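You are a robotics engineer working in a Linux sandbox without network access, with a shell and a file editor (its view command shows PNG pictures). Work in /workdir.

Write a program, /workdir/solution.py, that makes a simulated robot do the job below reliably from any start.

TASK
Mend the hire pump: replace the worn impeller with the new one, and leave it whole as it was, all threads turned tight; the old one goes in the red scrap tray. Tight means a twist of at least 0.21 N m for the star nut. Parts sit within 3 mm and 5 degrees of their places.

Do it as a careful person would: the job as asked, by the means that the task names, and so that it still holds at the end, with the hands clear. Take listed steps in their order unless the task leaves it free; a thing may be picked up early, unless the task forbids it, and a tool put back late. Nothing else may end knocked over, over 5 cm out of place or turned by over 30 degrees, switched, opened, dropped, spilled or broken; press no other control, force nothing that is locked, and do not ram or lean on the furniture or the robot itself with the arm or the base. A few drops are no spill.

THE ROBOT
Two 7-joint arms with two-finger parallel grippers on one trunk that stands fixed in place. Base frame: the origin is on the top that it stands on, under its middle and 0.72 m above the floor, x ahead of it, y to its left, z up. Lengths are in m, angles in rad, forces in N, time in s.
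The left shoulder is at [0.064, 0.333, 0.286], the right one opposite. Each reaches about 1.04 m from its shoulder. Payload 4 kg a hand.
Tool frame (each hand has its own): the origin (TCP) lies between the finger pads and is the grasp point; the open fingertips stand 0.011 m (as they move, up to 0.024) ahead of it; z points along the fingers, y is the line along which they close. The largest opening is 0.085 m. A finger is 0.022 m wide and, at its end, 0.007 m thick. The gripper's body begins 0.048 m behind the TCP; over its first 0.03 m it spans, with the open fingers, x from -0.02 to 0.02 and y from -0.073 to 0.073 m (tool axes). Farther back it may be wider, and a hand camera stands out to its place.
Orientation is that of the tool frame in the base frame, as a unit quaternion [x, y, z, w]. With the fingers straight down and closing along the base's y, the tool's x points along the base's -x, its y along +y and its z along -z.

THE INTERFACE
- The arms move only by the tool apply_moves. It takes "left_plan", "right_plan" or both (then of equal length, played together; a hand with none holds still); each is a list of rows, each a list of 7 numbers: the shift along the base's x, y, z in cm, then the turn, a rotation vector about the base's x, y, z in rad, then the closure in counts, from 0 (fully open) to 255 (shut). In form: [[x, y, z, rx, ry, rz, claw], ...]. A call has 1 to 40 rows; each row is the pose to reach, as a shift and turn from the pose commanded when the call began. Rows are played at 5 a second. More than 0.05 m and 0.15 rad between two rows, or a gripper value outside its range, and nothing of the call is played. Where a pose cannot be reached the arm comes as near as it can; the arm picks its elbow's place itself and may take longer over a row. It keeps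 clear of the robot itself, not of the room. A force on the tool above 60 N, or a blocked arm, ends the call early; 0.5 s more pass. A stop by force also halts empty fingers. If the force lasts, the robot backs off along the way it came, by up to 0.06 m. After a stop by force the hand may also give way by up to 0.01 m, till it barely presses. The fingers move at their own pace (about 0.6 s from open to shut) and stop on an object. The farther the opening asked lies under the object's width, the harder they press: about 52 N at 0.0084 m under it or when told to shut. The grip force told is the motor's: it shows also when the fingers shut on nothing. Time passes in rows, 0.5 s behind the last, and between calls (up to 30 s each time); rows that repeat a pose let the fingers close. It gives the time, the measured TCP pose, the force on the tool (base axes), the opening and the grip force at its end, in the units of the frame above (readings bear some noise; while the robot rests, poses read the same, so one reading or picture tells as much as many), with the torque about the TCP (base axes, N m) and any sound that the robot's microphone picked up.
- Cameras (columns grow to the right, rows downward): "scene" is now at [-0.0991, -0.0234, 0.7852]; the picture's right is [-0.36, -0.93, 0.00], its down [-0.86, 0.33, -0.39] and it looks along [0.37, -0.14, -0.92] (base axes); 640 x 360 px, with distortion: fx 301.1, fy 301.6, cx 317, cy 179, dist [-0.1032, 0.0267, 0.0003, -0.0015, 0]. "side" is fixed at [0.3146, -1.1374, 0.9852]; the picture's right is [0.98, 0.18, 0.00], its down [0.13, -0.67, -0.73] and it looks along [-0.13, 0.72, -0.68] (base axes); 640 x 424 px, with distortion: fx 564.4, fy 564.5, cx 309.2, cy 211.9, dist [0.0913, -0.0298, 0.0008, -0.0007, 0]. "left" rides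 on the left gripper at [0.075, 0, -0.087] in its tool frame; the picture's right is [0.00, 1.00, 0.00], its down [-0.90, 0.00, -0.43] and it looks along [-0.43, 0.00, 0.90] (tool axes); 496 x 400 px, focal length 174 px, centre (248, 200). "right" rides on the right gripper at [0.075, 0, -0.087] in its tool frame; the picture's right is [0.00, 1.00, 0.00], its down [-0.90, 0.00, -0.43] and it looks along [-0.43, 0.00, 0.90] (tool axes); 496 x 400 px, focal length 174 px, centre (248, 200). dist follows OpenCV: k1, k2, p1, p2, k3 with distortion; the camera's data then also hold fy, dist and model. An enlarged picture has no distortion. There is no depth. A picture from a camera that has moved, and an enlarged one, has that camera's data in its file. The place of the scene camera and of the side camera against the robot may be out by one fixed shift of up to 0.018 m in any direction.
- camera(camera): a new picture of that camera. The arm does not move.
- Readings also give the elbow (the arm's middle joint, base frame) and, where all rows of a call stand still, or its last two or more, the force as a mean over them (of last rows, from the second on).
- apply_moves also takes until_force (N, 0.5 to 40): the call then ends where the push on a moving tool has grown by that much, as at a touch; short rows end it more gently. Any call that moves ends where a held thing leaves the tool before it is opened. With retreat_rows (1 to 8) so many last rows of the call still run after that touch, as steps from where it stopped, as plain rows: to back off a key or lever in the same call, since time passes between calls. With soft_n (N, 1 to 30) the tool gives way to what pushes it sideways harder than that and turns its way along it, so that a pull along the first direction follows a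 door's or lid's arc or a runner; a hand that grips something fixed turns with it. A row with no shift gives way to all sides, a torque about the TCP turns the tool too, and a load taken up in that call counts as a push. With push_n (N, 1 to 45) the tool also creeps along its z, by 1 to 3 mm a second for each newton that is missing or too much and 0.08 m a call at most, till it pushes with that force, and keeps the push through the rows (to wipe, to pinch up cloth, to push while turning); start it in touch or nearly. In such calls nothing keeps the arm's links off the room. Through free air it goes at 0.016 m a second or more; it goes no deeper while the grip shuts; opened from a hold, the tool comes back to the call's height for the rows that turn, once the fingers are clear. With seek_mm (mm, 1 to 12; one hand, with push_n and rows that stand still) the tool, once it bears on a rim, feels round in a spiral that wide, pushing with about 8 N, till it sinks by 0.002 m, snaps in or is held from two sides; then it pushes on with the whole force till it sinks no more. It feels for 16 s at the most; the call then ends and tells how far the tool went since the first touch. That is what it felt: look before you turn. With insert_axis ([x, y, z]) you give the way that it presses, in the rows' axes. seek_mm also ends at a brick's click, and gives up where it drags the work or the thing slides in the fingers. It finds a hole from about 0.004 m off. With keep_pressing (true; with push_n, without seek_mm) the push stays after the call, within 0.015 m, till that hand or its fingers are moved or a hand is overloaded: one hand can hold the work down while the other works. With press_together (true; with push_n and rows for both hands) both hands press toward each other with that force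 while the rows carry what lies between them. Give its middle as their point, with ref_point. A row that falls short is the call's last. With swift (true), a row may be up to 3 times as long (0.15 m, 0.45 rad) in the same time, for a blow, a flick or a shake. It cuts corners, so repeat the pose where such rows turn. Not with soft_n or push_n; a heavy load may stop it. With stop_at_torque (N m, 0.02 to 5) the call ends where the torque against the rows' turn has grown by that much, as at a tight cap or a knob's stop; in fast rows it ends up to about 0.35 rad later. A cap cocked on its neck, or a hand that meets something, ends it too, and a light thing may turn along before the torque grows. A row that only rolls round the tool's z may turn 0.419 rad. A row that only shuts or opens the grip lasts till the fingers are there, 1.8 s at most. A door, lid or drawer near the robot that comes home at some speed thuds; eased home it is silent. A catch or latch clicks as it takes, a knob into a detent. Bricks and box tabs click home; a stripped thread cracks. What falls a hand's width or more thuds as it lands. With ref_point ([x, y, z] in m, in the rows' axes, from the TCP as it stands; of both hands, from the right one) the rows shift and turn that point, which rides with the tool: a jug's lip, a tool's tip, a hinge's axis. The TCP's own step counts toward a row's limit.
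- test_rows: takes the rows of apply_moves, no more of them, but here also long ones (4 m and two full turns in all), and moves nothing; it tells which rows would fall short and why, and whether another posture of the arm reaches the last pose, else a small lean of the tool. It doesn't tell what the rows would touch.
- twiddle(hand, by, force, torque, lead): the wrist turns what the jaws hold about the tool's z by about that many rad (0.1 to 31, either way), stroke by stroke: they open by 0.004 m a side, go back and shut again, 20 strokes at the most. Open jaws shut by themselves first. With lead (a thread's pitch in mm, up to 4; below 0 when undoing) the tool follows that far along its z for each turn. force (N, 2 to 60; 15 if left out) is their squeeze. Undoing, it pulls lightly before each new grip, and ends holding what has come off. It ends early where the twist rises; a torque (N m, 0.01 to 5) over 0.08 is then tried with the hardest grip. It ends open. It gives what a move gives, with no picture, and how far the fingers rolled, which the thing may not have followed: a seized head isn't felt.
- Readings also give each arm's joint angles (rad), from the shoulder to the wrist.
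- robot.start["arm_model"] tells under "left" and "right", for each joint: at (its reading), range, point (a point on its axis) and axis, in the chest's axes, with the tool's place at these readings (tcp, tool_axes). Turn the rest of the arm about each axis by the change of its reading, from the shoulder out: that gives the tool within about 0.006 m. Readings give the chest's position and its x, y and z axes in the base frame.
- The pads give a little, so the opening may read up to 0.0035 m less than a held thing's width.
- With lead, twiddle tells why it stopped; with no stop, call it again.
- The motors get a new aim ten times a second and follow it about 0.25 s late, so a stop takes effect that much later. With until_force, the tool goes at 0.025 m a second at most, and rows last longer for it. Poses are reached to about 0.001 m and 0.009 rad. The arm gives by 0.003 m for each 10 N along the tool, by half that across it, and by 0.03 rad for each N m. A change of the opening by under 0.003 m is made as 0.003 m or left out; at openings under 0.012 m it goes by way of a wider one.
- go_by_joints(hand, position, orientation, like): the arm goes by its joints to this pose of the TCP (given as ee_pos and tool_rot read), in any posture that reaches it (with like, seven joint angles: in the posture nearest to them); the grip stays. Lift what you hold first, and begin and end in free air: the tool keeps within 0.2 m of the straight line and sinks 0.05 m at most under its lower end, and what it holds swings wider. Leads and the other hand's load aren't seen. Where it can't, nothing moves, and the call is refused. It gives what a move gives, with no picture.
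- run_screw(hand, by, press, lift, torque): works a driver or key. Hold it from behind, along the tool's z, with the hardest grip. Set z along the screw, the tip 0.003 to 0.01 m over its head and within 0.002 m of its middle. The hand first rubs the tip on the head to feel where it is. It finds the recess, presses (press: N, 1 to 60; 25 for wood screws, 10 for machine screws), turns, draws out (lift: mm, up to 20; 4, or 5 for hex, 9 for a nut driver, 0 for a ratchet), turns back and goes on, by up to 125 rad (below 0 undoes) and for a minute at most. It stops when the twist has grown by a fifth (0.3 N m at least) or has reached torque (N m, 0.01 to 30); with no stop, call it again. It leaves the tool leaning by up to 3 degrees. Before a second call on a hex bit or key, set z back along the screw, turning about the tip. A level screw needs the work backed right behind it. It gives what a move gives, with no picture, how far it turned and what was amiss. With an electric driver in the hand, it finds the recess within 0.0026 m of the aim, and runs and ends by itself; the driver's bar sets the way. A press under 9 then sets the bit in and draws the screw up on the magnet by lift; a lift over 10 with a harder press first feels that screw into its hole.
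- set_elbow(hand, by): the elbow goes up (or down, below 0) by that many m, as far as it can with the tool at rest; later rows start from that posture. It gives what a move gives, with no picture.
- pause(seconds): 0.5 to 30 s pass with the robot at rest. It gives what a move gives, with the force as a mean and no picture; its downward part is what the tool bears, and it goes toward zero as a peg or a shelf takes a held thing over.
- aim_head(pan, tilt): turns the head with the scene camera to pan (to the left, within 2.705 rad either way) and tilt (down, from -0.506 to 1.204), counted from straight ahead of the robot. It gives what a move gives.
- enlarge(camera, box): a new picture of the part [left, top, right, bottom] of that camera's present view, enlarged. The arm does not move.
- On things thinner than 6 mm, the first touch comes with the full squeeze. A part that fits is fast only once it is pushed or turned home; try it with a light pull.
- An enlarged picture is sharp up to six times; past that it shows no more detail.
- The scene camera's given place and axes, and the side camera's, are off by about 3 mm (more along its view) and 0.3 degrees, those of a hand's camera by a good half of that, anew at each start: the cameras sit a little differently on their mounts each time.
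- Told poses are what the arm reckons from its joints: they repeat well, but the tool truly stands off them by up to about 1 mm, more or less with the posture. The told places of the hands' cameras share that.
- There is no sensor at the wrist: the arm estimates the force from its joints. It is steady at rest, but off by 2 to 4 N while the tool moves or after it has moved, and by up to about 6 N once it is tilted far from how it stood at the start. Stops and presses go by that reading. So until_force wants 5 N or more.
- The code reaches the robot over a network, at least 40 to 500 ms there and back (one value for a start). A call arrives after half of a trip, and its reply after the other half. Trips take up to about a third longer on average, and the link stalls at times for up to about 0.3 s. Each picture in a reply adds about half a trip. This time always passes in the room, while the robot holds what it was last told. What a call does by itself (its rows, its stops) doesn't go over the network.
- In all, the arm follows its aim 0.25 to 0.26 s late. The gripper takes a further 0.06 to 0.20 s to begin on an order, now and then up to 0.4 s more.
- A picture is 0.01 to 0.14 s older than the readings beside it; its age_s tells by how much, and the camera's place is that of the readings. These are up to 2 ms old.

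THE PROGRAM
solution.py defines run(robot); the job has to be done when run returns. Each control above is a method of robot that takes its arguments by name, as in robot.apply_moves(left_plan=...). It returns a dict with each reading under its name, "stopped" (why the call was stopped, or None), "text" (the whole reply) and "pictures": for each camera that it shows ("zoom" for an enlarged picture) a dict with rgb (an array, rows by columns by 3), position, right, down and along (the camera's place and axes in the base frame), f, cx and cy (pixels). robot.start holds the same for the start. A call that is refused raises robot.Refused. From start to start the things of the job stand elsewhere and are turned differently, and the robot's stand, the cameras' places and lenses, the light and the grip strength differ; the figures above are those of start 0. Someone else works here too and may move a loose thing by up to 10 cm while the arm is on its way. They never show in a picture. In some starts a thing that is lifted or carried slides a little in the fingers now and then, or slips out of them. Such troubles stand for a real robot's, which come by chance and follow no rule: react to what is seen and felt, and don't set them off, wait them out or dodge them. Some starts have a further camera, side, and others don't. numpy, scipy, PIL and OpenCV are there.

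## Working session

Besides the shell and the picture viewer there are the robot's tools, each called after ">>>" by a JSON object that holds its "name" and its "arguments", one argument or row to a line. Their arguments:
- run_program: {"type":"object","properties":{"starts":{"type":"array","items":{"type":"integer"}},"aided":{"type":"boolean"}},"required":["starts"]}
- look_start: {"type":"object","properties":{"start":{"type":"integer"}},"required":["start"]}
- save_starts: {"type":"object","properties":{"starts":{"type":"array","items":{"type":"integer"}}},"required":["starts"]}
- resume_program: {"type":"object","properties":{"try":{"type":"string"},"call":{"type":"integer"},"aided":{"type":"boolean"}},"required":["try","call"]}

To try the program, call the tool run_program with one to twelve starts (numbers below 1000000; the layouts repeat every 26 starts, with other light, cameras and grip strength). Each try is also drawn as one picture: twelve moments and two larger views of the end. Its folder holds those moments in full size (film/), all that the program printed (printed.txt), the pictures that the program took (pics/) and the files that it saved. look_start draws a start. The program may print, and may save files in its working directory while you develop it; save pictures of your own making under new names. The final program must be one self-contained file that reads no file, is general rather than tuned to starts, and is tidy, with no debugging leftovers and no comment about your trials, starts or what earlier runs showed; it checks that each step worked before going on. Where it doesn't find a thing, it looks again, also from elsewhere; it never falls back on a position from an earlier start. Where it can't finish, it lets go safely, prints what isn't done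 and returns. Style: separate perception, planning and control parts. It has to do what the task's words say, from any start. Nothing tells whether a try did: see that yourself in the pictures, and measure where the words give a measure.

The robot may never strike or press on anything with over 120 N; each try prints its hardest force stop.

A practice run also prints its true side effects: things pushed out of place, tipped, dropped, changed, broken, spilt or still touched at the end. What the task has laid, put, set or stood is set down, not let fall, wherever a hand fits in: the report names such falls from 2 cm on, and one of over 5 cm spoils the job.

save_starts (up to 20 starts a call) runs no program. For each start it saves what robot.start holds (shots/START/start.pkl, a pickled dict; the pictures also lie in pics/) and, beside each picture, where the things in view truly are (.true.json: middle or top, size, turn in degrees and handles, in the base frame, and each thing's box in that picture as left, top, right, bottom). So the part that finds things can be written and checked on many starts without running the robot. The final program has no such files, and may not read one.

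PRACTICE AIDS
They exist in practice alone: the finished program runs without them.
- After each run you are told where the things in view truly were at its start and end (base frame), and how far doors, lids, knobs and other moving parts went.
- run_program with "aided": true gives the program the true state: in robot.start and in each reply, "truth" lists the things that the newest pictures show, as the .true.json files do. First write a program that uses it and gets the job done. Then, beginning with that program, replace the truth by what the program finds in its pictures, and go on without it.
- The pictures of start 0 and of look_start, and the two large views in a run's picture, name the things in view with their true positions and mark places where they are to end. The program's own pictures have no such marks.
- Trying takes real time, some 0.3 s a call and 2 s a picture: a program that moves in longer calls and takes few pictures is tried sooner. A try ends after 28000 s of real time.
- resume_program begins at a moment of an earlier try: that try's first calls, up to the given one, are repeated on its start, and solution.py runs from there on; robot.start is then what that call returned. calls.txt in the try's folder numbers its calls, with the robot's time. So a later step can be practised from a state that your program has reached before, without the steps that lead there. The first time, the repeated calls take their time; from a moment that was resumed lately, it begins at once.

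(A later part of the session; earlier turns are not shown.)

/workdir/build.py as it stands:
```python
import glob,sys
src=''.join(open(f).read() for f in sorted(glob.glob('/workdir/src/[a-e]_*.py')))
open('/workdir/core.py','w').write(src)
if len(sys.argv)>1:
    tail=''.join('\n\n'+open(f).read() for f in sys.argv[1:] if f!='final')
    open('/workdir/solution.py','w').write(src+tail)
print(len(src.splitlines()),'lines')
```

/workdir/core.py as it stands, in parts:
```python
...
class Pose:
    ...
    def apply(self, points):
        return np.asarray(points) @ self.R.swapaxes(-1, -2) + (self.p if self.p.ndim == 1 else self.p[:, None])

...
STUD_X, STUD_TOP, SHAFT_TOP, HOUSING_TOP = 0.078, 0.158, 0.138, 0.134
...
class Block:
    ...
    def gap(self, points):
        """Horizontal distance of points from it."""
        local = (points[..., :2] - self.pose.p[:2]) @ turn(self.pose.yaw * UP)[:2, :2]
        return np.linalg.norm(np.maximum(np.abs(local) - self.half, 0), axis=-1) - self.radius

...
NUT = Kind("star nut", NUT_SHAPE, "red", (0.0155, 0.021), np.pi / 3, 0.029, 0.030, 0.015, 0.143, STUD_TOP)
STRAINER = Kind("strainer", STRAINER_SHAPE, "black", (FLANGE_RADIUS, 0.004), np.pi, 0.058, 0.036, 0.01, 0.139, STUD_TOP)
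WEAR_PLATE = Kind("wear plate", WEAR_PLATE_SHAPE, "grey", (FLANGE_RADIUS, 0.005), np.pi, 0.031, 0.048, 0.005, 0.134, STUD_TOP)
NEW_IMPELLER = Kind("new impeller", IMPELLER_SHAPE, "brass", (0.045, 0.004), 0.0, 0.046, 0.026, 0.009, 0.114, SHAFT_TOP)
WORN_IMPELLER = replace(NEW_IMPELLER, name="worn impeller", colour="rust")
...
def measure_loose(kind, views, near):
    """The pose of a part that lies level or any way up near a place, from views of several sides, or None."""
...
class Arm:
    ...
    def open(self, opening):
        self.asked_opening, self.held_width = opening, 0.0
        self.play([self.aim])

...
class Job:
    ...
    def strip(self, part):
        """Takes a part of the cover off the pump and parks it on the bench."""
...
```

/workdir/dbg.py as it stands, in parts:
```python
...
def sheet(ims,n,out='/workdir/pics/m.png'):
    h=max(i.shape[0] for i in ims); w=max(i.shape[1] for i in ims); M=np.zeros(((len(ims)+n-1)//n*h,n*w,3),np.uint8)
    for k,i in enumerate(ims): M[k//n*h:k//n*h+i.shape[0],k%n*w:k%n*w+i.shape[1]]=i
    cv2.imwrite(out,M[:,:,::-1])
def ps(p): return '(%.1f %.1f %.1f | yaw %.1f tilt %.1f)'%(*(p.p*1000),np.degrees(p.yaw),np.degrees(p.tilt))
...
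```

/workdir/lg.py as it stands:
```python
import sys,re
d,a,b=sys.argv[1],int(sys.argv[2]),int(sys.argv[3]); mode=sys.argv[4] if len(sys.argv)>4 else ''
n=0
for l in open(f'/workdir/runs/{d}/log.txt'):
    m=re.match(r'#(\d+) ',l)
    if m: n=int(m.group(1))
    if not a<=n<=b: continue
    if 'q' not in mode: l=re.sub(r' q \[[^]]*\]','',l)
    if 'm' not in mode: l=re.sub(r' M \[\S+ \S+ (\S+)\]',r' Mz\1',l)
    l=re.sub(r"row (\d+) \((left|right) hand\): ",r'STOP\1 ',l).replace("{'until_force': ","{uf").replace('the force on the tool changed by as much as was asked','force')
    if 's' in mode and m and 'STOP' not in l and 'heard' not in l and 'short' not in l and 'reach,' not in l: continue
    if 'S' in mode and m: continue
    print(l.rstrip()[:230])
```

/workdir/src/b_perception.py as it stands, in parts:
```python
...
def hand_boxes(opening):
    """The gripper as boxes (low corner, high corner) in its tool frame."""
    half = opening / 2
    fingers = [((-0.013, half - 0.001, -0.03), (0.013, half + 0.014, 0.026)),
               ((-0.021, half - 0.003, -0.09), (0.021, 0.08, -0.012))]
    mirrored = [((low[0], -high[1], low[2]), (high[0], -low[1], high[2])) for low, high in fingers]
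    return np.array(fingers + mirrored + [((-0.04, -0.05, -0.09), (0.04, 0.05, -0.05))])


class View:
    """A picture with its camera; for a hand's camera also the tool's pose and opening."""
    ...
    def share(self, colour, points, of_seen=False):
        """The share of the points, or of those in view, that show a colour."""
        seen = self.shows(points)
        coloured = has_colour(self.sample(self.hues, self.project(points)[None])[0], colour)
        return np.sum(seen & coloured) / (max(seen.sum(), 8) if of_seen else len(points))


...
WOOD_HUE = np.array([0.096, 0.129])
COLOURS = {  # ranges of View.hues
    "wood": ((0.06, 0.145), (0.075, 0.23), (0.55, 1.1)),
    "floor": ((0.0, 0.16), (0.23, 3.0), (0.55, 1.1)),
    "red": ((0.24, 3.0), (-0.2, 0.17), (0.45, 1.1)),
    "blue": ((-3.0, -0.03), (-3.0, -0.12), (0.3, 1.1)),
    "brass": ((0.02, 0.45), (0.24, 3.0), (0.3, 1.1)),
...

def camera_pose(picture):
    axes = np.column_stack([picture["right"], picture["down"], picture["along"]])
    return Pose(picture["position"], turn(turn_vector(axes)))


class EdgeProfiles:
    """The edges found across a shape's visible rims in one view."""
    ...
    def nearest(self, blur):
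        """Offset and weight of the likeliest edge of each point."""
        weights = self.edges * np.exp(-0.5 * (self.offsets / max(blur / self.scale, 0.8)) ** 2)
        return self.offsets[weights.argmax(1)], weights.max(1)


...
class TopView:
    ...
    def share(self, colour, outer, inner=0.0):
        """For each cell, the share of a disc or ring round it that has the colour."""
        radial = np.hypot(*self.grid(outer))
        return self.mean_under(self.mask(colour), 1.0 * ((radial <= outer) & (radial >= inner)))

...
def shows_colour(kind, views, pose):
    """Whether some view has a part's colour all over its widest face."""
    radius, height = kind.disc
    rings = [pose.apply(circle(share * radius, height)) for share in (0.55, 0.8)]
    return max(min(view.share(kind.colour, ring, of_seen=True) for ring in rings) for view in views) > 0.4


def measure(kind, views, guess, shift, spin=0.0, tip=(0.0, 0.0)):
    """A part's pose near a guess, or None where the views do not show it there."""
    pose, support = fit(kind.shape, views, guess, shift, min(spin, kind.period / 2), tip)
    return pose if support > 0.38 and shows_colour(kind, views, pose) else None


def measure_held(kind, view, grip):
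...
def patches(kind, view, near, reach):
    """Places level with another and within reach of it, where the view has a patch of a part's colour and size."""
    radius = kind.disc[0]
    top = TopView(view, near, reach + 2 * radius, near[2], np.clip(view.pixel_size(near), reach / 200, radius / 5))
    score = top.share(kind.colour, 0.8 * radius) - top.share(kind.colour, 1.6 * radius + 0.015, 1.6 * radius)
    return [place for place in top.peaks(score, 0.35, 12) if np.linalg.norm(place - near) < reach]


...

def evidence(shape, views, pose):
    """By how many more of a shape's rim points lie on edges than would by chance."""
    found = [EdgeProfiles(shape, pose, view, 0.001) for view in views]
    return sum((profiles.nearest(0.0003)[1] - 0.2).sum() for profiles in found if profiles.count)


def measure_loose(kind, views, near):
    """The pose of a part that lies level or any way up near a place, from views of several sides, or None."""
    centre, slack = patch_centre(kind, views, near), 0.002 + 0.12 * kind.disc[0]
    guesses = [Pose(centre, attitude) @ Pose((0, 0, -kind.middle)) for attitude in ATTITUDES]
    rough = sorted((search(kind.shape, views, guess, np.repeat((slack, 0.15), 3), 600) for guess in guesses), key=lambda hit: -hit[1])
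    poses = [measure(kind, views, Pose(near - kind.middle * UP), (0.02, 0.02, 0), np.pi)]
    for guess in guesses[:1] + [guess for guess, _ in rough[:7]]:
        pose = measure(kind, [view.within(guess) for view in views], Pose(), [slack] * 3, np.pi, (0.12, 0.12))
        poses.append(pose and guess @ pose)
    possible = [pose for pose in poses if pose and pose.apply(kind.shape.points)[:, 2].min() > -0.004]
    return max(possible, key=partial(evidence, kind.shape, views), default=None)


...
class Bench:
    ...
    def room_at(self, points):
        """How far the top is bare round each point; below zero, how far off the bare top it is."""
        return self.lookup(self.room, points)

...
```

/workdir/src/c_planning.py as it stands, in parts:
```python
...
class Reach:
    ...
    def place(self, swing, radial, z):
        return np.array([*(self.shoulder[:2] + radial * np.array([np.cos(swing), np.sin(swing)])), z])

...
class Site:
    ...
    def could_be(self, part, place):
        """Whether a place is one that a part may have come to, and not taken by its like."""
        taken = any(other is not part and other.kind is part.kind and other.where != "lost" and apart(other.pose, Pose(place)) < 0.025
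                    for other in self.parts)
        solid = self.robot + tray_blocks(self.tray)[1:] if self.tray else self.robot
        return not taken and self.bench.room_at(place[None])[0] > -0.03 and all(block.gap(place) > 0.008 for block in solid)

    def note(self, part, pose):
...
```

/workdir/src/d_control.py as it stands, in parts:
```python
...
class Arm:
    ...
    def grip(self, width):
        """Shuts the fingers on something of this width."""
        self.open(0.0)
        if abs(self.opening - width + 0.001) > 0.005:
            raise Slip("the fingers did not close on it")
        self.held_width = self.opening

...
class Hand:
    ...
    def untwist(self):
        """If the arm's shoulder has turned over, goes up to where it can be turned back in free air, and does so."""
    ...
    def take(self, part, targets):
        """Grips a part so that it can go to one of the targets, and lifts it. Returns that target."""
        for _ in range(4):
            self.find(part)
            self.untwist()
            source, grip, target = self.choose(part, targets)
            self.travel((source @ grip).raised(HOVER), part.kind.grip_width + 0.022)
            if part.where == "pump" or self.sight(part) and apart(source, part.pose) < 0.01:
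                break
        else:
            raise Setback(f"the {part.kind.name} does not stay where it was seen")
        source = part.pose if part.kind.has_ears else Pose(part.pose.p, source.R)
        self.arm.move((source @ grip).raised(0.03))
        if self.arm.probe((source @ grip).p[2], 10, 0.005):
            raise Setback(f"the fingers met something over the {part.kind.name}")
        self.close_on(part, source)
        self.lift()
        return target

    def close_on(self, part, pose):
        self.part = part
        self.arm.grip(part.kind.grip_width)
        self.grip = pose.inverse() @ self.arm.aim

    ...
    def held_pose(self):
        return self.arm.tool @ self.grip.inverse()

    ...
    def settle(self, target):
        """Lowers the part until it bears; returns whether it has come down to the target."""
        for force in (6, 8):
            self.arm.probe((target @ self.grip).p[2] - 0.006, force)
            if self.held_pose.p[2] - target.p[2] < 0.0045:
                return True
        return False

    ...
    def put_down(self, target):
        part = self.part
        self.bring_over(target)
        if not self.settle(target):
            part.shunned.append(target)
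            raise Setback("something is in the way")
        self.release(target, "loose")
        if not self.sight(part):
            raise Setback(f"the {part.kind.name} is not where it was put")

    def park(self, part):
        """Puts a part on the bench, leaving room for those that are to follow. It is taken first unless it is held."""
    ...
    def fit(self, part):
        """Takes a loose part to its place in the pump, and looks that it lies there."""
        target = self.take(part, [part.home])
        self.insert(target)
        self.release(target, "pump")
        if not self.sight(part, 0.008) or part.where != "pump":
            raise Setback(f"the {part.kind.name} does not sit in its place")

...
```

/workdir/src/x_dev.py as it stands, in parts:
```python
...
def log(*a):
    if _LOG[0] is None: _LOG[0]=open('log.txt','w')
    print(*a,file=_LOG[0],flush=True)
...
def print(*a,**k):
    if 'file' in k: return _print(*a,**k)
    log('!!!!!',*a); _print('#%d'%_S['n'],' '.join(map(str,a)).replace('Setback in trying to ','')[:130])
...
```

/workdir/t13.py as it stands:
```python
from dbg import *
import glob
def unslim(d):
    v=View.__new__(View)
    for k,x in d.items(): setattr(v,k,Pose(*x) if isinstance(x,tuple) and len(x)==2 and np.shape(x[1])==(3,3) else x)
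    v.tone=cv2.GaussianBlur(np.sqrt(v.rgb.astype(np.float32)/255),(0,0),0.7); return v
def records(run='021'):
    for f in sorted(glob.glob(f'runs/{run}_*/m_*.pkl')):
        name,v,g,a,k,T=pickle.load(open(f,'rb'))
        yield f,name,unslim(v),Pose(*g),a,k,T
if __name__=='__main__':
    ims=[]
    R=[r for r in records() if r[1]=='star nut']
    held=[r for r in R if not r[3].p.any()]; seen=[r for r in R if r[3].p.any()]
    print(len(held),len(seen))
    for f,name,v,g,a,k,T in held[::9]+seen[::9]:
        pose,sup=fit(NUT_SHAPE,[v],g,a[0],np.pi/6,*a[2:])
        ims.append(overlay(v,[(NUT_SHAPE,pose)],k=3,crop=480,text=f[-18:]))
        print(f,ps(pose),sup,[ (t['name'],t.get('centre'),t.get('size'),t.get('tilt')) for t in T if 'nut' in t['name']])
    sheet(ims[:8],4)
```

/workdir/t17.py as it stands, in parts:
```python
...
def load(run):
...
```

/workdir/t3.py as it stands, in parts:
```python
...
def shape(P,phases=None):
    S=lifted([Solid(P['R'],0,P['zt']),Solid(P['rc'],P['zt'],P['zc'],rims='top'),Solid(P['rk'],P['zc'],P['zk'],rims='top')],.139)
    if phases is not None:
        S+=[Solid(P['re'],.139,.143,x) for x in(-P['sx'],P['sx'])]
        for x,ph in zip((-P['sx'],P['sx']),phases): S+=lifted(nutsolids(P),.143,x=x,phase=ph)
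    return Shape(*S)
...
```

View /workdir/pics/m.png

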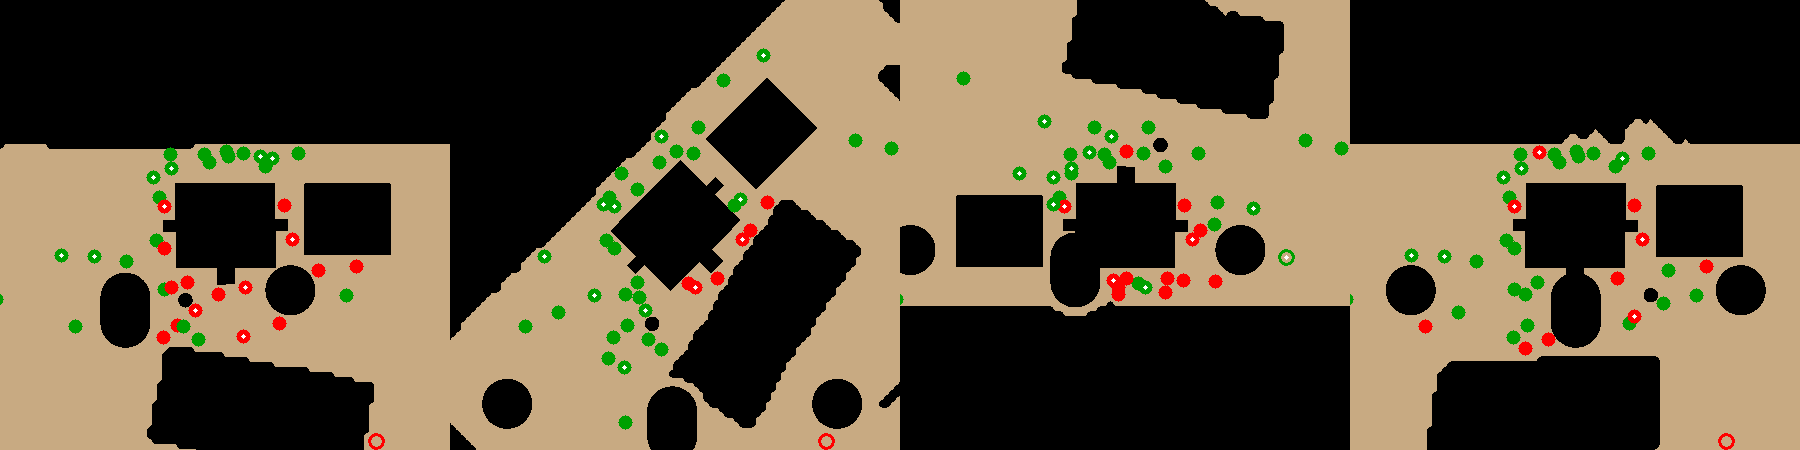

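>>> {"name": "run_program", "arguments": {
  "starts": [3,4,9,11,13,23],
  "aided": true
}}

```text
start 3: the program ran to its end; ended at 930 s after 642 calls; force stops 0; side effects: none; picture: runs/025_start3/film.png
truly, at the start (base frame, m): wear plate middle [0.382, 0.028, 0.146], turned 135.0 degrees; strainer middle [0.382, 0.028, 0.163], turned 135.0 degrees; new impeller middle [0.204, 0.199, 0.018], turned 94.0 degrees; star nut middle [0.437, -0.027, 0.155], turned 135.0 degrees; star nut middle [0.327, 0.083, 0.155], turned 135.0 degrees; scrap top [0.566, -0.141, 0.004], turned 135.0 degrees; leaflet middle [0.261, -0.219, 0.133], turned 139.0 degrees; red scrap tray middle [0.566, -0.141, 0.015], turned 135.0 degrees
truly, at the end (base frame, m): wear plate middle [0.382, 0.028, 0.146], turned 135.0 degrees; strainer middle [0.382, 0.028, 0.163], turned 135.0 degrees; new impeller middle [0.204, 0.199, 0.018], turned 94.0 degrees; star nut middle [0.437, -0.027, 0.155], turned -143.0 degrees; star nut middle [0.327, 0.083, 0.155], turned 145.0 degrees; scrap top [0.566, -0.141, 0.004], turned 135.0 degrees; leaflet middle [0.261, -0.219, 0.133], turned 139.0 degrees; electric cross screwdriver middle [-0.011, -0.874, 0.159], turned -45.0 degrees; red scrap tray middle [0.566, -0.141, 0.015], turned 135.0 degrees
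truly, parts that move: way bar (green end pushed in: it drives in; red: o slides from -5 (shut) to 5 (open) mm: 5 at the start, 5 to 5 on the way, 5 at the end
#262 lay nut 2: the star nut cannot be taken where it has to go
#264 lay nut 2: the star nut cannot be taken where it has to go
#266 lay nut 2: the star nut cannot be taken where it has to go
#268 lay nut 2: the star nut cannot be taken where it has to go
#270 lay nut 2: the star nut cannot be taken where it has to go
#272 lay nut 2: the star nut cannot be taken where it has to go
#274 lay nut 2: the star nut cannot be taken where it has to go
#276 lay nut 2: the star nut cannot be taken where it has to go

start 4: the program ran to its end; ended at 1559 s after 1014 calls; force stops 0; side effects: none; picture: runs/025_start4/film.png
truly, at the start (base frame, m): wear plate middle [0.19, -0.2, 0.146], turned 90.0 degrees; strainer middle [0.19, -0.2, 0.163], turned 90.0 degrees; new impeller middle [0.235, 0.097, 0.018], turned -10.0 degrees; star nut middle [0.19, -0.278, 0.155], turned 90.0 degrees; star nut middle [0.19, -0.122, 0.155], turned 90.0 degrees; scrap top [0.2, -0.45, 0.004], turned 90.0 degrees
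truly, at the end (base frame, m): wear plate middle [0.19, -0.2, 0.146], turned 90.0 degrees; strainer middle [0.19, -0.2, 0.163], turned 90.0 degrees; new impeller middle [0.235, 0.097, 0.018], turned -10.0 degrees; star nut middle [0.227, -0.013, 0.015], turned -90.0 degrees; star nut middle [0.19, -0.122, 0.155], turned 140.0 degrees; scrap top [0.2, -0.45, 0.004], turned 90.0 degrees; red scrap tray middle [0.2, -0.45, 0.015], turned 90.0 degrees; leaflet middle [-0.191, -0.218, 0.133], turned 100.0 degrees
#252 lay nut 1: the star nut is not where it was put
#266 lay nut 1: the star nut cannot be taken where it has to go
#268 lay nut 1: the star nut cannot be taken where it has to go
#270 lay nut 1: the star nut cannot be taken where it has to go
#272 lay nut 1: the star nut cannot be taken where it has to go
#274 lay nut 1: the star nut cannot be taken where it has to go
#276 lay nut 1: the star nut cannot be taken where it has to go
#278 lay nut 1: the star nut cannot be taken where it has to go
#280 lay nut 1: the star nut cannot be taken where it has to go
#280 lay nut 2: the star nut cannot be taken where it has to go
#282 lay nut 2: the star nut cannot be taken where it has to go
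#284 lay nut 2: the star nut cannot be taken where it has to go
#286 lay nut 2: the star nut cannot be taken where it has to go
#288 lay nut 2: the star nut cannot be taken where it has to go
#290 lay nut 2: the star nut cannot be taken where it has to go
#292 lay nut 2: the star nut cannot be taken where it has to go
#294 lay nut 2: the star nut cannot be taken where it has to go
#366 screw: the star nut does not stay where it was seen
#440 screw: the star nut does not stay where it was seen
#514 screw: the star nut does not stay where it was seen
#588 screw: the star nut does not stay where it was seen
#662 screw: the star nut does not stay where it was seen
#736 screw: the star nut does not stay where it was seen
#810 screw: the star nut does not stay where it was seen
#884 screw: the star nut does not stay where it was seen

start 9: the program ran to its end; ended at 1381 s after 964 calls; force stops 0; side effects: none; picture: runs/025_start9/film.png
truly, at the start (base frame, m): wear plate middle [0.11, -0.1, 0.146], turned -90.0 degrees; strainer middle [0.11, -0.1, 0.163], turned -90.0 degrees; new impeller middle [0.257, -0.352, 0.018], turned -111.0 degrees; star nut middle [0.11, -0.022, 0.155], turned -90.0 degrees; star nut middle [0.11, -0.178, 0.155], turned -90.0 degrees; scrap top [0.1, 0.15, 0.004], turned -90.0 degrees; leaflet middle [0.462, -0.217, 0.133], turned -85.0 degrees
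truly, at the end (base frame, m): wear plate middle [0.11, -0.1, 0.146], turned -90.0 degrees; strainer middle [0.11, -0.1, 0.163], turned -90.0 degrees; new impeller middle [0.257, -0.352, 0.018], turned -111.0 degrees; star nut middle [0.11, -0.178, 0.155], turned -44.0 degrees; star nut middle [0.11, -0.022, 0.155], turned 158.0 degrees; scrap top [0.1, 0.15, 0.004], turned -90.0 degrees; leaflet middle [0.462, -0.217, 0.133], turned -85.0 degrees; red scrap tray middle [0.1, 0.15, 0.015], turned -90.0 degrees
#118 take off the star nut: it slipped out of the fingers
#188 take off the star nut: the star nut is nowhere to be seen
#358 lay nut 1: the star nut cannot be taken where it has to go
#386 lay nut 1: the star nut is not where it was put
#438 lay nut 2: the star nut cannot be taken where it has to go
#440 lay nut 2: the star nut cannot be taken where it has to go
#442 lay nut 2: the star nut cannot be taken where it has to go
#444 lay nut 2: the star nut cannot be taken where it has to go
#446 lay nut 2: the star nut cannot be taken where it has to go
#448 lay nut 2: the star nut cannot be taken where it has to go
#450 lay nut 2: the star nut cannot be taken where it has to go
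#452 lay nut 2: the star nut cannot be taken where it has to go
#556 screw: the star nut is nowhere to be seen

start 11: the program ran to its end; ended at 908 s after 607 calls; force stops 0; side effects: none; picture: runs/025_start11/film.png
truly, at the start (base frame, m): wear plate middle [0.417, -0.007, 0.146], turned 135.0 degrees; strainer middle [0.417, -0.007, 0.163], turned 135.0 degrees; new impeller middle [0.23, 0.19, 0.018], turned -107.0 degrees; star nut middle [0.472, -0.062, 0.155], turned 135.0 degrees; star nut middle [0.362, 0.048, 0.155], turned 135.0 degrees; scrap top [0.601, -0.177, 0.004], turned 135.0 degrees; leaflet middle [0.324, -0.271, 0.133], turned 151.0 degrees
truly, at the end (base frame, m): wear plate middle [0.417, -0.007, 0.146], turned 135.0 degrees; strainer middle [0.417, -0.007, 0.163], turned 135.0 degrees; new impeller middle [0.23, 0.19, 0.018], turned -107.0 degrees; star nut middle [0.38, 0.166, 0.015], turned -1.0 degrees; star nut middle [0.362, 0.048, 0.155], turned -97.0 degrees; scrap top [0.601, -0.177, 0.004], turned 135.0 degrees; leaflet middle [0.324, -0.271, 0.133], turned 151.0 degrees; red scrap tray middle [0.601, -0.177, 0.015], turned 135.0 degrees; electric cross screwdriver middle [0.024, -0.909, 0.159], turned -45.0 degrees; leaflet middle [-0.107, -0.531, 0.133], turned -45.0 degrees; way bar (green end pushed in: it drives in; red: o middle [0.021, -0.913, 0.108], slid to 0.005 (shut -0.005, open 0.005)
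truly, parts that move: way bar (green end pushed in: it drives in; red: o slides from -5 (shut) to 5 (open) mm: 5 at the start, 5 to 5 on the way, 5 at the end
#236 lay nut 1: the star nut cannot be taken where it has to go
#238 lay nut 1: the star nut cannot be taken where it has to go
#240 lay nut 1: the star nut cannot be taken where it has to go
#242 lay nut 1: the star nut cannot be taken where it has to go
#244 lay nut 1: the star nut cannot be taken where it has to go
#246 lay nut 1: the star nut cannot be taken where it has to go
#248 lay nut 1: the star nut cannot be taken where it has to go
#250 lay nut 1: the star nut cannot be taken where it has to go
#250 lay nut 2: the star nut cannot be taken where it has to go
#252 lay nut 2: the star nut cannot be taken where it has to go
#254 lay nut 2: the star nut cannot be taken where it has to go
#256 lay nut 2: the star nut cannot be taken where it has to go
#258 lay nut 2: the star nut cannot be taken where it has to go
#260 lay nut 2: the star nut cannot be taken where it has to go
#262 lay nut 2: the star nut cannot be taken where it has to go
#264 lay nut 2: the star nut cannot be taken where it has to go
#405 screw: something is in the way
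#406 screw: there is no room to put the parts down
#407 screw: there is no room to put the parts down
#407 screw: there is no room to put the parts down
#407 screw: there is no room to put the parts down
#407 screw: there is no room to put the parts down
#407 screw: there is no room to put the parts down
#407 screw: there is no room to put the parts down

start 13: the program ran to its end; ended at 972 s after 612 calls; force stops 0; side effects: none; picture: runs/025_start13/film.png
truly, at the start (base frame, m): wear plate middle [0.417, -0.007, 0.146], turned 135.0 degrees; strainer middle [0.417, -0.007, 0.163], turned 135.0 degrees; new impeller middle [0.296, 0.158, 0.018], turned 73.0 degrees; star nut middle [0.472, -0.062, 0.155], turned 135.0 degrees; star nut middle [0.362, 0.048, 0.155], turned 135.0 degrees; scrap top [0.601, -0.177, 0.004], turned 135.0 degrees; leaflet middle [0.228, -0.185, 0.133], turned 140.0 degrees
truly, at the end (base frame, m): wear plate middle [0.417, -0.007, 0.146], turned 135.0 degrees; strainer middle [0.417, -0.007, 0.163], turned 135.0 degrees; new impeller middle [0.296, 0.158, 0.018], turned 73.0 degrees; star nut middle [0.472, -0.062, 0.155], turned 127.0 degrees; star nut middle [0.362, 0.048, 0.155], turned 27.0 degrees; scrap top [0.601, -0.177, 0.004], turned 135.0 degrees; leaflet middle [0.228, -0.185, 0.133], turned 140.0 degrees; red scrap tray middle [0.601, -0.177, 0.015], turned 135.0 degrees; electric cross screwdriver middle [0.024, -0.909, 0.159], turned -45.0 degrees; leaflet middle [-0.107, -0.531, 0.133], turned -45.0 degrees; way bar (green end pushed in: it drives in; red: o middle [0.021, -0.913, 0.108], slid to 0.005 (shut -0.005, open 0.005)
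truly, parts that move: way bar (green end pushed in: it drives in; red: o slides from -5 (shut) to 5 (open) mm: 5 at the start, 5 to 5 on the way, 5 at the end
#260 lay nut 1: the star nut is not where it was put
#275 lay nut 2: the star nut cannot be taken where it has to go
#277 lay nut 2: the star nut cannot be taken where it has to go
#279 lay nut 2: the star nut cannot be taken where it has to go
#281 lay nut 2: the star nut cannot be taken where it has to go
#283 lay nut 2: the star nut cannot be taken where it has to go
#285 lay nut 2: the star nut cannot be taken where it has to go
#287 lay nut 2: the star nut cannot be taken where it has to go
#289 lay nut 2: the star nut cannot be taken where it has to go

start 23: the program ran to its end; ended at 796 s after 497 calls; force stops 0; side effects: none; picture: runs/025_start23/film.png
truly, at the start (base frame, m): wear plate middle [0.11, -0.1, 0.146], turned -90.0 degrees; strainer middle [0.11, -0.1, 0.163], turned -90.0 degrees; new impeller middle [0.192, -0.322, 0.018], turned 107.0 degrees; star nut middle [0.11, -0.022, 0.155], turned -90.0 degrees; star nut middle [0.11, -0.178, 0.155], turned -90.0 degrees; scrap top [0.1, 0.15, 0.004], turned -90.0 degrees; leaflet middle [0.503, -0.119, 0.133], turned -89.0 degrees
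truly, at the end (base frame, m): wear plate middle [0.11, -0.1, 0.146], turned -90.0 degrees; strainer middle [0.11, -0.1, 0.163], turned -90.0 degrees; new impeller middle [0.192, -0.322, 0.018], turned 107.0 degrees; star nut middle [0.185, 0.134, 0.012], turned -48.0 degrees; star nut middle [0.221, 0.167, 0.015], turned 179.0 degrees; scrap top [0.099, 0.15, 0.004], turned -90.0 degrees
#274 lay nut 1: the star nut is not where it was put
#314 lay nut 1: the star nut is not where it was put
#338 lay nut 2: the star nut cannot be taken where it has to go
#340 lay nut 2: the star nut cannot be taken where it has to go
#342 lay nut 2: the star nut cannot be taken where it has to go
#344 lay nut 2: the star nut cannot be taken where it has to go
#346 lay nut 2: the star nut cannot be taken where it has to go
#348 lay nut 2: the star nut cannot be taken where it has to go
#350 lay nut 2: the star nut cannot be taken where it has to go
#352 lay nut 2: the star nut cannot be taken where it has to go
#392 screw: something is in the way
#393 screw: there is no room to put the parts down
#394 screw: there is no room to put the parts down
#395 screw: there is no room to put the parts down
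#395 screw: there is no room to put the parts down
#395 screw: there is no room to put the parts down
#395 screw: there is no room to put the parts down
#395 screw: there is no room to put the parts down
#482 screw: the star nut does not stay where it was seen
#485 screw: there is no room to put the parts down
#487 screw: there is no room to put the parts down
#489 screw: there is no room to put the parts down
#491 screw: there is no room to put the parts down
#493 screw: there is no room to put the parts down
#495 screw: there is no room to put the parts down
#497 screw: there is no room to put the parts down
```

```bash
cd /workdir; cat > lq.sh <<'E'
#!/bin/bash
# quiet log: no candidate fits, no test_rows
python3 lg.py "$1" $2 $3 $4 | grep -v "test_rows every\|^      L \|M held.*FAIL\|^  > \(choose\|sight\|examine\|bring_over\|settle\|fetch\|take\)" | cut -c1-${5:-170}
E
chmod +x lq.sh; ./lq.sh 025_start11 372 406 s | tail -32; echo ------; ./lq.sh 025_start4 316 366 S | grep -v "M held" | tail -22
```

```text
      M seen star nut d(-19.5 8.2 0.0 y-24.8 t0.0) sup 0.08 col 0.00 FAIL
      LOOSE star nut 2 None 1.3s
  < examine ('[351.5 58.5 149.0]', '(355.2 189.5 115.0 y0.0 t0.0)', 'lost')
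      M seen star nut d(-1.9 -1.6 0.0 y10.2 t0.0) sup 0.43 col 1.00 ok
      M held star nut d(-0.5 1.5 -3.5 y9.8 t5.0) sup 0.48 col 1.00 ok
      M held star nut d(-0.2 0.8 0.2 y0.4 t2.0) sup 0.51 col 1.00 ok
      M held star nut d(-0.7 1.9 0.7 y-0.3 t5.7) sup 0.54 col 1.00 ok
      M held star nut d(1.3 1.9 -0.0 y1.2 t7.2) sup 0.38 col 1.00 ok
      M held star nut d(0.2 -3.6 -0.4 y4.3 t11.3) sup 0.50 col 1.00 ok
      M held star nut d(0.5 -3.5 0.4 y-1.1 t10.0) sup 0.49 col 1.00 ok
      LOOSE star nut 3 (39.0 -122.5 33.1 y-35.6 t174.6) 2.0s
  < examine ('[41.2 -119.1 15.0]', '(39.0 -122.5 33.1 y167.2 t174.6)', 'loose')
  < choose ('(39.0 -122.5 33.1 y-177.8 t174.6)', 'lean 0.00', '(350.0 170.0 24.0 y0.0 t180.0)')
      M seen star nut d(0.0 0.6 0.0 y22.6 t2.2) sup 0.79 col 0.79 ok
  < sight ('(39.0 -121.9 33.1 y166.0 t174.6)', 'loose')
  > put_down (350.0 170.0 24.0 y0.0 t180.0)
      T star nut (0.37, 0.166, 0.015) 0.0 90 [-0.004, 0.033]
      T star nut (0.349, 0.17, 0.035) -172.0 5 [0.022, 0.049]
      M held star nut d(-0.5 1.0 2.7 y22.0 t3.5) sup 0.66 col 1.00 ok
  < bring_over (350.8 169.9 58.5 y-106.8 t179.9)
#404 l t610 14r [0.0 0.0 -40.9] 0.00 255 {uf6} -> [350.2 170.0 63.1] h-17.3 l8.9 F [-3.4 -1.8 1.9] Mz0.02 w29.9 STOP3 force; t
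#405 l t613 13r [0.0 0.0 -38.5] 0.00 255 {uf8} -> [349.7 169.8 39.3] h-17.3 l8.9 F [-0.9 -2.8 0.3] Mz0.10 w29.9 STOP11 force;
  < settle 8.7
!!!!! Setback in trying to screw: something is in the way
  > recover something is in the way
  > park star nut
!!!!! Setback in trying to screw: there is no room to put the parts down
  > recover there is no room to put the parts down
------
      M seen star nut d(0.1 -0.1 0.0 y12.0 t0.0) sup 0.17 col 0.92 FAIL
      LOOSE star nut 3 (214.8 -12.2 16.1 y68.1 t89.5) 2.0s
  < examine ('[228.9 -11.6 15.0]', '(214.8 -12.2 16.1 y89.5 t89.5)', 'loose')
  < choose ('(214.8 -12.2 16.1 y89.5 t89.5)', 'lean -0.96', '(290.0 10.0 0.0 y-150.0 t0.0)')
      M seen star nut d(1.4 0.4 0.0 y-1.0 t18.0) sup 0.64 col 0.00 FAIL
  < sight ('(214.8 -12.2 16.1 y89.5 t89.5)', 'lost')
      M seen star nut d(1.7 -0.6 0.0 y11.4 t0.0) sup 0.16 col 0.92 FAIL
      LOOSE star nut 3 (214.9 -12.4 16.0 y67.9 t89.4) 2.1s
  < examine ('[227.4 -11.3 15.0]', '(214.9 -12.4 16.0 y89.7 t89.4)', 'loose')
  < choose ('(214.9 -12.4 16.0 y89.7 t89.4)', 'lean -0.96', '(290.0 10.0 0.0 y-150.0 t0.0)')
      M seen star nut d(1.5 0.1 0.0 y-0.0 t24.0) sup 0.68 col 0.00 FAIL
  < sight ('(214.9 -12.4 16.0 y89.7 t89.4)', 'lost')
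      M seen star nut d(2.1 0.0 0.0 y3.1 t0.0) sup 0.17 col 1.00 FAIL
      LOOSE star nut 3 (214.9 -12.2 16.1 y67.6 t89.9) 1.9s
  < examine ('[227.0 -11.9 15.0]', '(214.9 -12.2 16.1 y88.9 t89.9)', 'loose')
  < choose ('(214.9 -12.2 16.1 y88.9 t89.9)', 'lean -0.97', '(290.0 10.0 0.0 y-150.0 t0.0)')
      M seen star nut d(1.7 0.2 0.0 y-0.1 t18.0) sup 0.64 col 0.00 FAIL
  < sight ('(214.9 -12.2 16.1 y88.9 t89.9)', 'lost')
!!!!! Setback in trying to screw: the star nut does not stay where it was seen
  > recover the star nut does not stay where it was seen
```

```bash
cd /workdir && ./lq.sh 025_start9 117 235 s | grep -v "M held\|M seen.*sup 0.[01]\|LOOSE.*None" | cut -c1-150 | head -40; echo -----; ./lq.sh 025_start9 470 600 s | grep "examine\|T star\|!!!" | cut -c1-130 | head -24; python3 - <<'E'
from dbg import *
import glob,re
ims=[]
for run,ns in (('025_start4',(252,366)),('025_start13',(260,)),('025_start23',(274,314,482)),('025_start9',(386,))):
    for n in ns:
        f=sorted(glob.glob(f'runs/{run}/fit_{n}_*.jpg'))
        if f: ims.append(cv2.imread(f[0])[:,:,::-1])
        print(run,n,[l.strip()[:90] for l in open(f'runs/{run}/log.txt').read().split(f'#{n} ')[1].split('\n#')[0].split('\n')[1:3]])
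sheet(ims,4)
E
```

```text
#118 l t193 15r [389.0 155.6 0.1] -1.62 255  -> [470.3 153.6 64.2] h18.3 l0.2 F [0.2 -0.6 -1.7] Mz0.18 w0.0 STOP10 the held thing left the tool; the c
!!!!! Setback in trying to take off the star nut: it slipped out of the fingers
  > recover it slipped out of the fingers
      T star nut (0.407, 0.129, 0.012) -72.0 0 [0.0, 0.024]
      T spirit level (0.4, 0.4, 0.026) -2.0 0 [0.0, 0.052]
      T marker pen (0.77, 0.36, 0.009) 105.0 0 [0.0, 0.018]
      T leaflet (0.851, -0.1, 0.133) 90.0 0 [0.0, 0.265]
      M seen star nut d(0.9 -0.1 0.0 y19.1 t0.0) sup 0.36 col 1.00 FAIL
  < examine ('[407.4 128.7 15.0]', '(470.2 153.6 35.3 y-71.7 t0.2)', 'lost')
      T neutral block (1.01, 0.115, 0.013) 90.0 0 [0.0, 0.026]
      T electric cross screwdriver (1.026, 0.26, 0.159) 90.0 0 [0.092, 0.226]
      T tool block (1.025, 0.26, 0.035) 90.0 0 [0.0, 0.07]
  < examine ('[520.9 386.1 15.0]', '(470.2 153.6 35.3 y-71.7 t0.2)', 'lost')
  < examine ('[387.7 394.6 15.0]', '(470.2 153.6 35.3 y-71.7 t0.2)', 'lost')
  < examine ('[266.6 393.1 15.0]', '(470.2 153.6 35.3 y-71.7 t0.2)', 'lost')
!!!!! Setback in trying to take off the star nut: the star nut is nowhere to be seen
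  > recover the star nut is nowhere to be seen
      M seen star nut d(-0.5 1.2 0.0 y18.6 t0.0) sup 0.38 col 1.00 ok
      LOOSE star nut 3 (407.1 129.4 0.0 y18.6 t0.0) 1.9s
  < examine ('[407.6 128.1 15.0]', '(407.1 129.4 0.0 y18.6 t0.0)', 'loose')
===== take off the star nut real 287
  > unscrew star nut
-----
  < examine ('[782.1 292.3 15.0]', '(608.4 103.1 115.0 y0.0 t0.0)', 'lost')
  < examine ('[327.8 68.7 15.0]', '(608.4 103.1 115.0 y0.0 t0.0)', 'lost')
  < examine ('[399.9 391.5 15.0]', '(608.4 103.1 115.0 y0.0 t0.0)', 'lost')
  < examine ('[157.2 134.6 15.0]', '(608.4 103.1 115.0 y0.0 t0.0)', 'lost')
  < examine ('[147.3 77.6 15.0]', '(608.4 103.1 115.0 y0.0 t0.0)', 'lost')
  < examine ('[274.5 392.6 15.0]', '(608.4 103.1 115.0 y0.0 t0.0)', 'lost')
  < examine ('[207.5 414.9 15.0]', '(608.4 103.1 115.0 y0.0 t0.0)', 'lost')
!!!!! Setback in trying to screw: the star nut is nowhere to be seen
  < examine ('[568.0 88.5 15.0]', '(608.4 103.1 115.0 y0.0 t0.0)', 'lost')
  < examine ('[780.3 296.6 15.0]', '(608.4 103.1 115.0 y0.0 t0.0)', 'lost')
025_start4 252 ['T star nut (0.227, -0.013, 0.015) -90.0 90 [-0.002, 0.032]', 'M seen star nut d(1.2 -2.5 0.0 y0.0 t24.0) sup 0.70 col 0.00 FAIL']
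025_start4 366 ['M seen star nut d(1.7 0.2 0.0 y-0.1 t18.0) sup 0.64 col 0.00 FAIL', "< sight ('(214.9 -12.2 16.1 y88.9 t89.9)', 'lost')"]
025_start13 260 ['T star nut (0.287, 0.268, 0.015) -30.0 90 [-0.002, 0.032]', 'M seen star nut d(-1.1 2.1 0.0 y-0.1 t24.0) sup 0.74 col 0.00 FAIL']
025_start23 274 ['T star nut (0.422, 0.262, 0.015) -30.0 90 [-0.004, 0.033]', 'M seen star nut d(-0.3 -2.0 0.0 y0.5 t12.0) sup 0.80 col 0.00 FAIL']
025_start23 314 ['T star nut (0.261, 0.162, 0.015) -180.0 90 [-0.004, 0.033]', 'M seen star nut d(2.3 -1.5 0.0 y-2.4 t18.0) sup 0.62 col 0.21 FAIL']
025_start23 482 ['M seen star nut d(-0.4 -0.7 0.0 y1.2 t24.0) sup 0.54 col 0.21 FAIL', "< sight ('(222.2 178.3 16.1 y0.0 t89.5)', 'lost')"]
025_start9 386 ['T star nut (0.327, 0.069, 0.015) 120.0 90 [-0.004, 0.033]', 'M seen star nut d(0.1 0.6 0.0 y-0.4 t18.0) sup 0.81 col 0.00 FAIL']
```

View /workdir/pics/m.png

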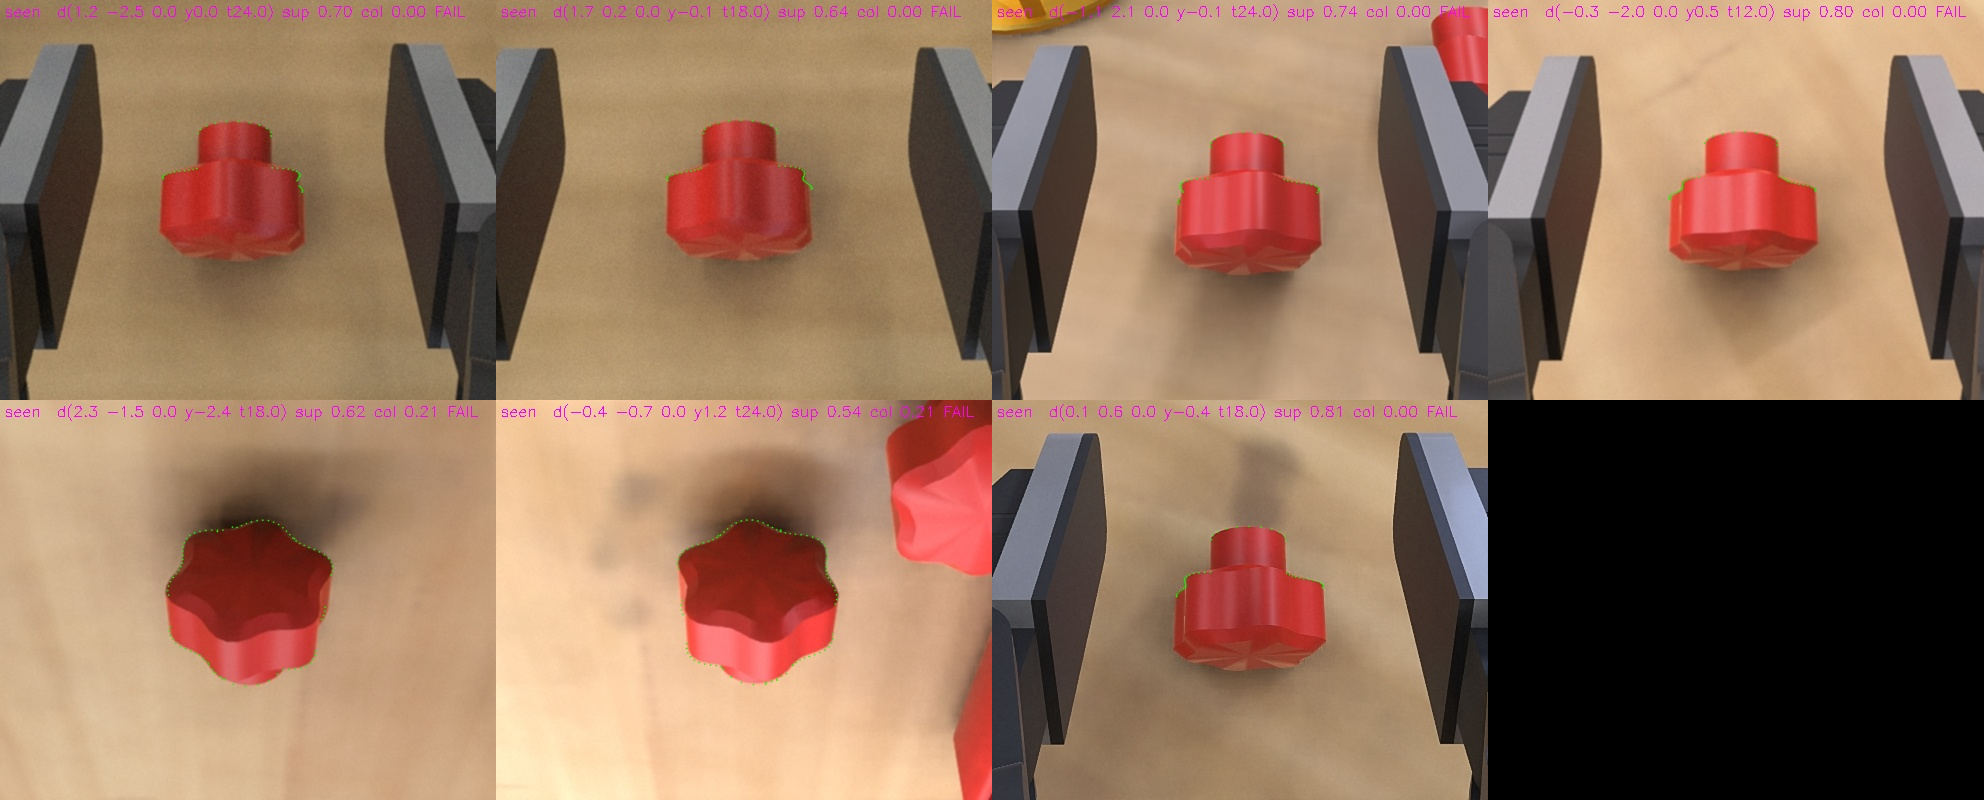

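```bash
cd /workdir && python3 - <<'E'
p='src/b_perception.py'; s=open(p).read()
s=s.replace("[((-0.04, -0.05, -0.09), (0.04, 0.05, -0.05))]","[((-0.023, -0.05, -0.09), (0.023, 0.05, -0.046))]")
a=s.index('COLOURS = {'); b=s.index('def camera_pose')
s=s[:a]+'''COLOURS = {  # ranges of View.hues; a second one is for shade or glare
    "wood": [((0.06, 0.145), (0.075, 0.23), (0.55, 1.1))],
    "floor": [((0.0, 0.16), (0.23, 3.0), (0.55, 1.1))],
    "red": [((0.24, 3.0), (-0.2, 0.17), (0.45, 1.1)), ((0.5, 3.0), (-0.3, 0.5), (0.35, 1.1))],
    "blue": [((-3.0, -0.03), (-3.0, -0.12), (0.3, 1.1))],
    "brass": [((0.02, 0.45), (0.24, 3.0), (0.3, 1.1)), ((-0.08, 0.06), (-0.06, 3.0), (0.97, 1.1))],
    "rust": [((0.04, 0.32), (-0.03, 0.24), (0.3, 0.78))],
    "black": [((-0.09, 0.07), (-0.16, 0.05), (0.0, 0.66))],
    "grey": [((-0.08, 0.055), (-0.15, 0.05), (0.52, 1.1))],
}


def has_colour(hues, colour):
    return np.any([np.all((hues > low) & (hues < high), -1) for low, high in map(np.transpose, COLOURS[colour])], 0)


'''+s[b:]
s=s.replace('''def measure(kind, views, guess, shift, spin=0.0, tip=(0.0, 0.0)):
    """A part's pose near a guess, or None where the views do not show it there."""
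    pose, support = fit(kind.shape, views, guess, shift, min(spin, kind.period / 2), tip)
    return pose if support > 0.38 and shows_colour(kind, views, pose) else None
''','''def measure(kind, views, guess, shift, spin=0.0, tip=(0.0, 0.0)):
    """A part's pose near a guess, or None where the views do not show it there."""
    pose, support = fit(kind.shape, views, guess, shift, min(spin, kind.period / 2), tip)
    least = 0.27 if kind is NUT and len(views) > 1 else 0.38
    return pose if support > least and shows_colour(kind, views, pose) else None
''')
s=s.replace("top.share(kind.colour, 0.8 * radius) - top.share(kind.colour, 1.6","top.share(kind.colour, 0.8 * radius) - 1.7 * top.share(kind.colour, 1.6")
s=s.replace('''def evidence(shape, views, pose):
    """By how many more of a shape's rim points lie on edges than would by chance."""
    found = [EdgeProfiles(shape, pose, view, 0.001) for view in views]
    return sum((profiles.nearest(0.0003)[1] - 0.2).sum() for profiles in found if profiles.count)
''','''def evidence(shape, views, pose):
    """By how many more of a shape's rim points lie on edges than would by chance; less if it does not rest on the bench."""
    found = [EdgeProfiles(shape, pose, view, 0.001) for view in views]
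    lowest = pose.apply(shape.points)[:, 2].min()
    weight = np.interp(lowest, (-0.005, -0.003, 0.003, 0.005), (0.0, 1.0, 1.0, 0.5))
    return weight * sum((profiles.nearest(0.0003)[1] - 0.15).sum() for profiles in found if profiles.count)
''')
s=s.replace('''    possible = [pose for pose in poses if pose and pose.apply(kind.shape.points)[:, 2].min() > -0.004]
    return max(possible, key=partial(evidence, kind.shape, views), default=None)
''','''    scores = [evidence(kind.shape, views, pose) if pose else 0 for pose in poses]
    return poses[np.argmax(scores)] if max(scores) > 0 else None
''')
open(p,'w').write(s)
p='src/c_planning.py'; s=open(p).read()
s=s.replace('''        return not taken and self.bench.room_at(place[None])[0] > -0.03 and all(block.gap(place) > 0.008 for block in solid)
''','''        on_bench = self.bench.room_at(place[None])[0] > (0.0 if part.kind is NUT else -0.06)
        return on_bench and not taken and all(block.gap(place) > 0.008 for block in solid)
''')
open(p,'w').write(s)
p='src/d_control.py'; s=open(p).read()
s=s.replace('''        if not self.settle(target):
            part.shunned.append(target)
''','''        if not self.settle(target) and (part.kind is not NUT or self.held_pose.p[2] - target.p[2] > 0.012):
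            part.shunned.append(target)
''')
s=s.replace('''            self.untwist()
            return self.park(part)
''','''            self.untwist()
            if part.pose.p[2] < HOUSING_TOP / 2 and part.pose not in part.shunned[-1:]:
                with suppress(NoWay):
                    return self.put_down(part.pose)
            return self.park(part)
''')
s=s.replace('''        self.part = part
        self.arm.grip(part.kind.grip_width)
''','''        self.part, part.pose = part, pose
        self.arm.grip(part.kind.grip_width)
''')
open(p,'w').write(s)
E
python3 build.py; cat t18.py; grep -n "part.shunned\|\.shunned" src/*.py
```

```text
1915 lines
from t13 import *
import sys,time
K={k.name:k for k in (NUT,STRAINER,WEAR_PLATE,NEW_IMPELLER,WORN_IMPELLER)}
ims=[]
for f in sorted(sum((glob.glob(f'runs/{a}/l_*.pkl') for a in sys.argv[1:]),[])):
    name,V,near,T=pickle.load(open(f,'rb')); V=[unslim(v) for v in V]; kind=K[name]; t0=time.time()
    r=measure_loose(kind,V,near)
    t=[(t['centre'],t.get('tilt')) for t in T if t['name']==name and np.linalg.norm(np.array(t['centre'])-near)<0.08]
    print(f[9:],name,len(V),near.round(3),r and ps(r),t,'%.1fs'%(time.time()-t0))
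    if t: ims+=[cv2.resize(overlay(v,[(kind.shape,r or Pose(near))],k=1,text=f[9:]),(320,258)) for v in V]+[np.zeros((258,320,3),np.uint8)]*(3-len(V))
sheet(ims[:30],6)
src/c_planning.py:259:        if part.kind is NUT and part.shunned and abs(targets[0].tilt - part.pose.tilt) < 0.4 and part.home not in targets:
src/c_planning.py:286:        cost += sum(3 * np.exp(-(np.linalg.norm(poses.p - spot.p, axis=1) / 0.06) ** 2) for spot in part.shunned)
src/d_control.py:335:            part.shunned.append(target)
src/d_control.py:347:            part.shunned.append(spot)
src/d_control.py:359:            if part.pose.p[2] < HOUSING_TOP / 2 and part.pose not in part.shunned[-1:]:
src/e_job.py:166:            part.shunned.append(part.pose)
```

```bash
cd /workdir && cat > t18.py <<'E'
import os; os.environ['OMP_NUM_THREADS']=os.environ['OPENBLAS_NUM_THREADS']='1'
from t13 import *
import sys,time
K={k.name:k for k in (NUT,STRAINER,WEAR_PLATE,NEW_IMPELLER,WORN_IMPELLER)}
def one(f):
    name,V,near,T=pickle.load(open(f,'rb')); V=[unslim(v) for v in V]; kind=K[name]
    r=measure_loose(kind,V,near)
    t=[(t['centre'],t.get('tilt')) for t in T if t['name']==name and np.linalg.norm(np.array(t['centre'])-near)<0.035+kind.disc[0]/2]
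    if r is None: return ('none' if not t else 'MISS'),f[5:],name,len(V),t
    c=r.apply([0,0,kind.shape.height/2])
    good=any(np.linalg.norm(c-a)<0.006 and abs(np.degrees(r.tilt)-(b or 0))<12 for a,b in t)
    return ('ok' if good else 'WRONG'),f[5:],name,len(V),ps(r),t
if __name__=='__main__':
    from multiprocessing import Pool
    from collections import Counter
    R=Pool(2).map(one,sorted(sum((glob.glob(f'runs/{a}/l_*.pkl') for a in sys.argv[1:]),[])))
    print(Counter(r[0] for r in R))
    for r in [r for r in R if r[0].isupper()][:25]: print(*r)
E
time python3 t18.py '02[25]_*' '024_start[1-9]*'
```

```text
Counter({'ok': 74, 'none': 23, 'MISS': 1})
MISS 022_start1/l_730.pkl new impeller 2 [([0.03, -0.224, 0.018], 0)]
real	2m9.339s
user	4m10.309s
sys	0m0.989s
```

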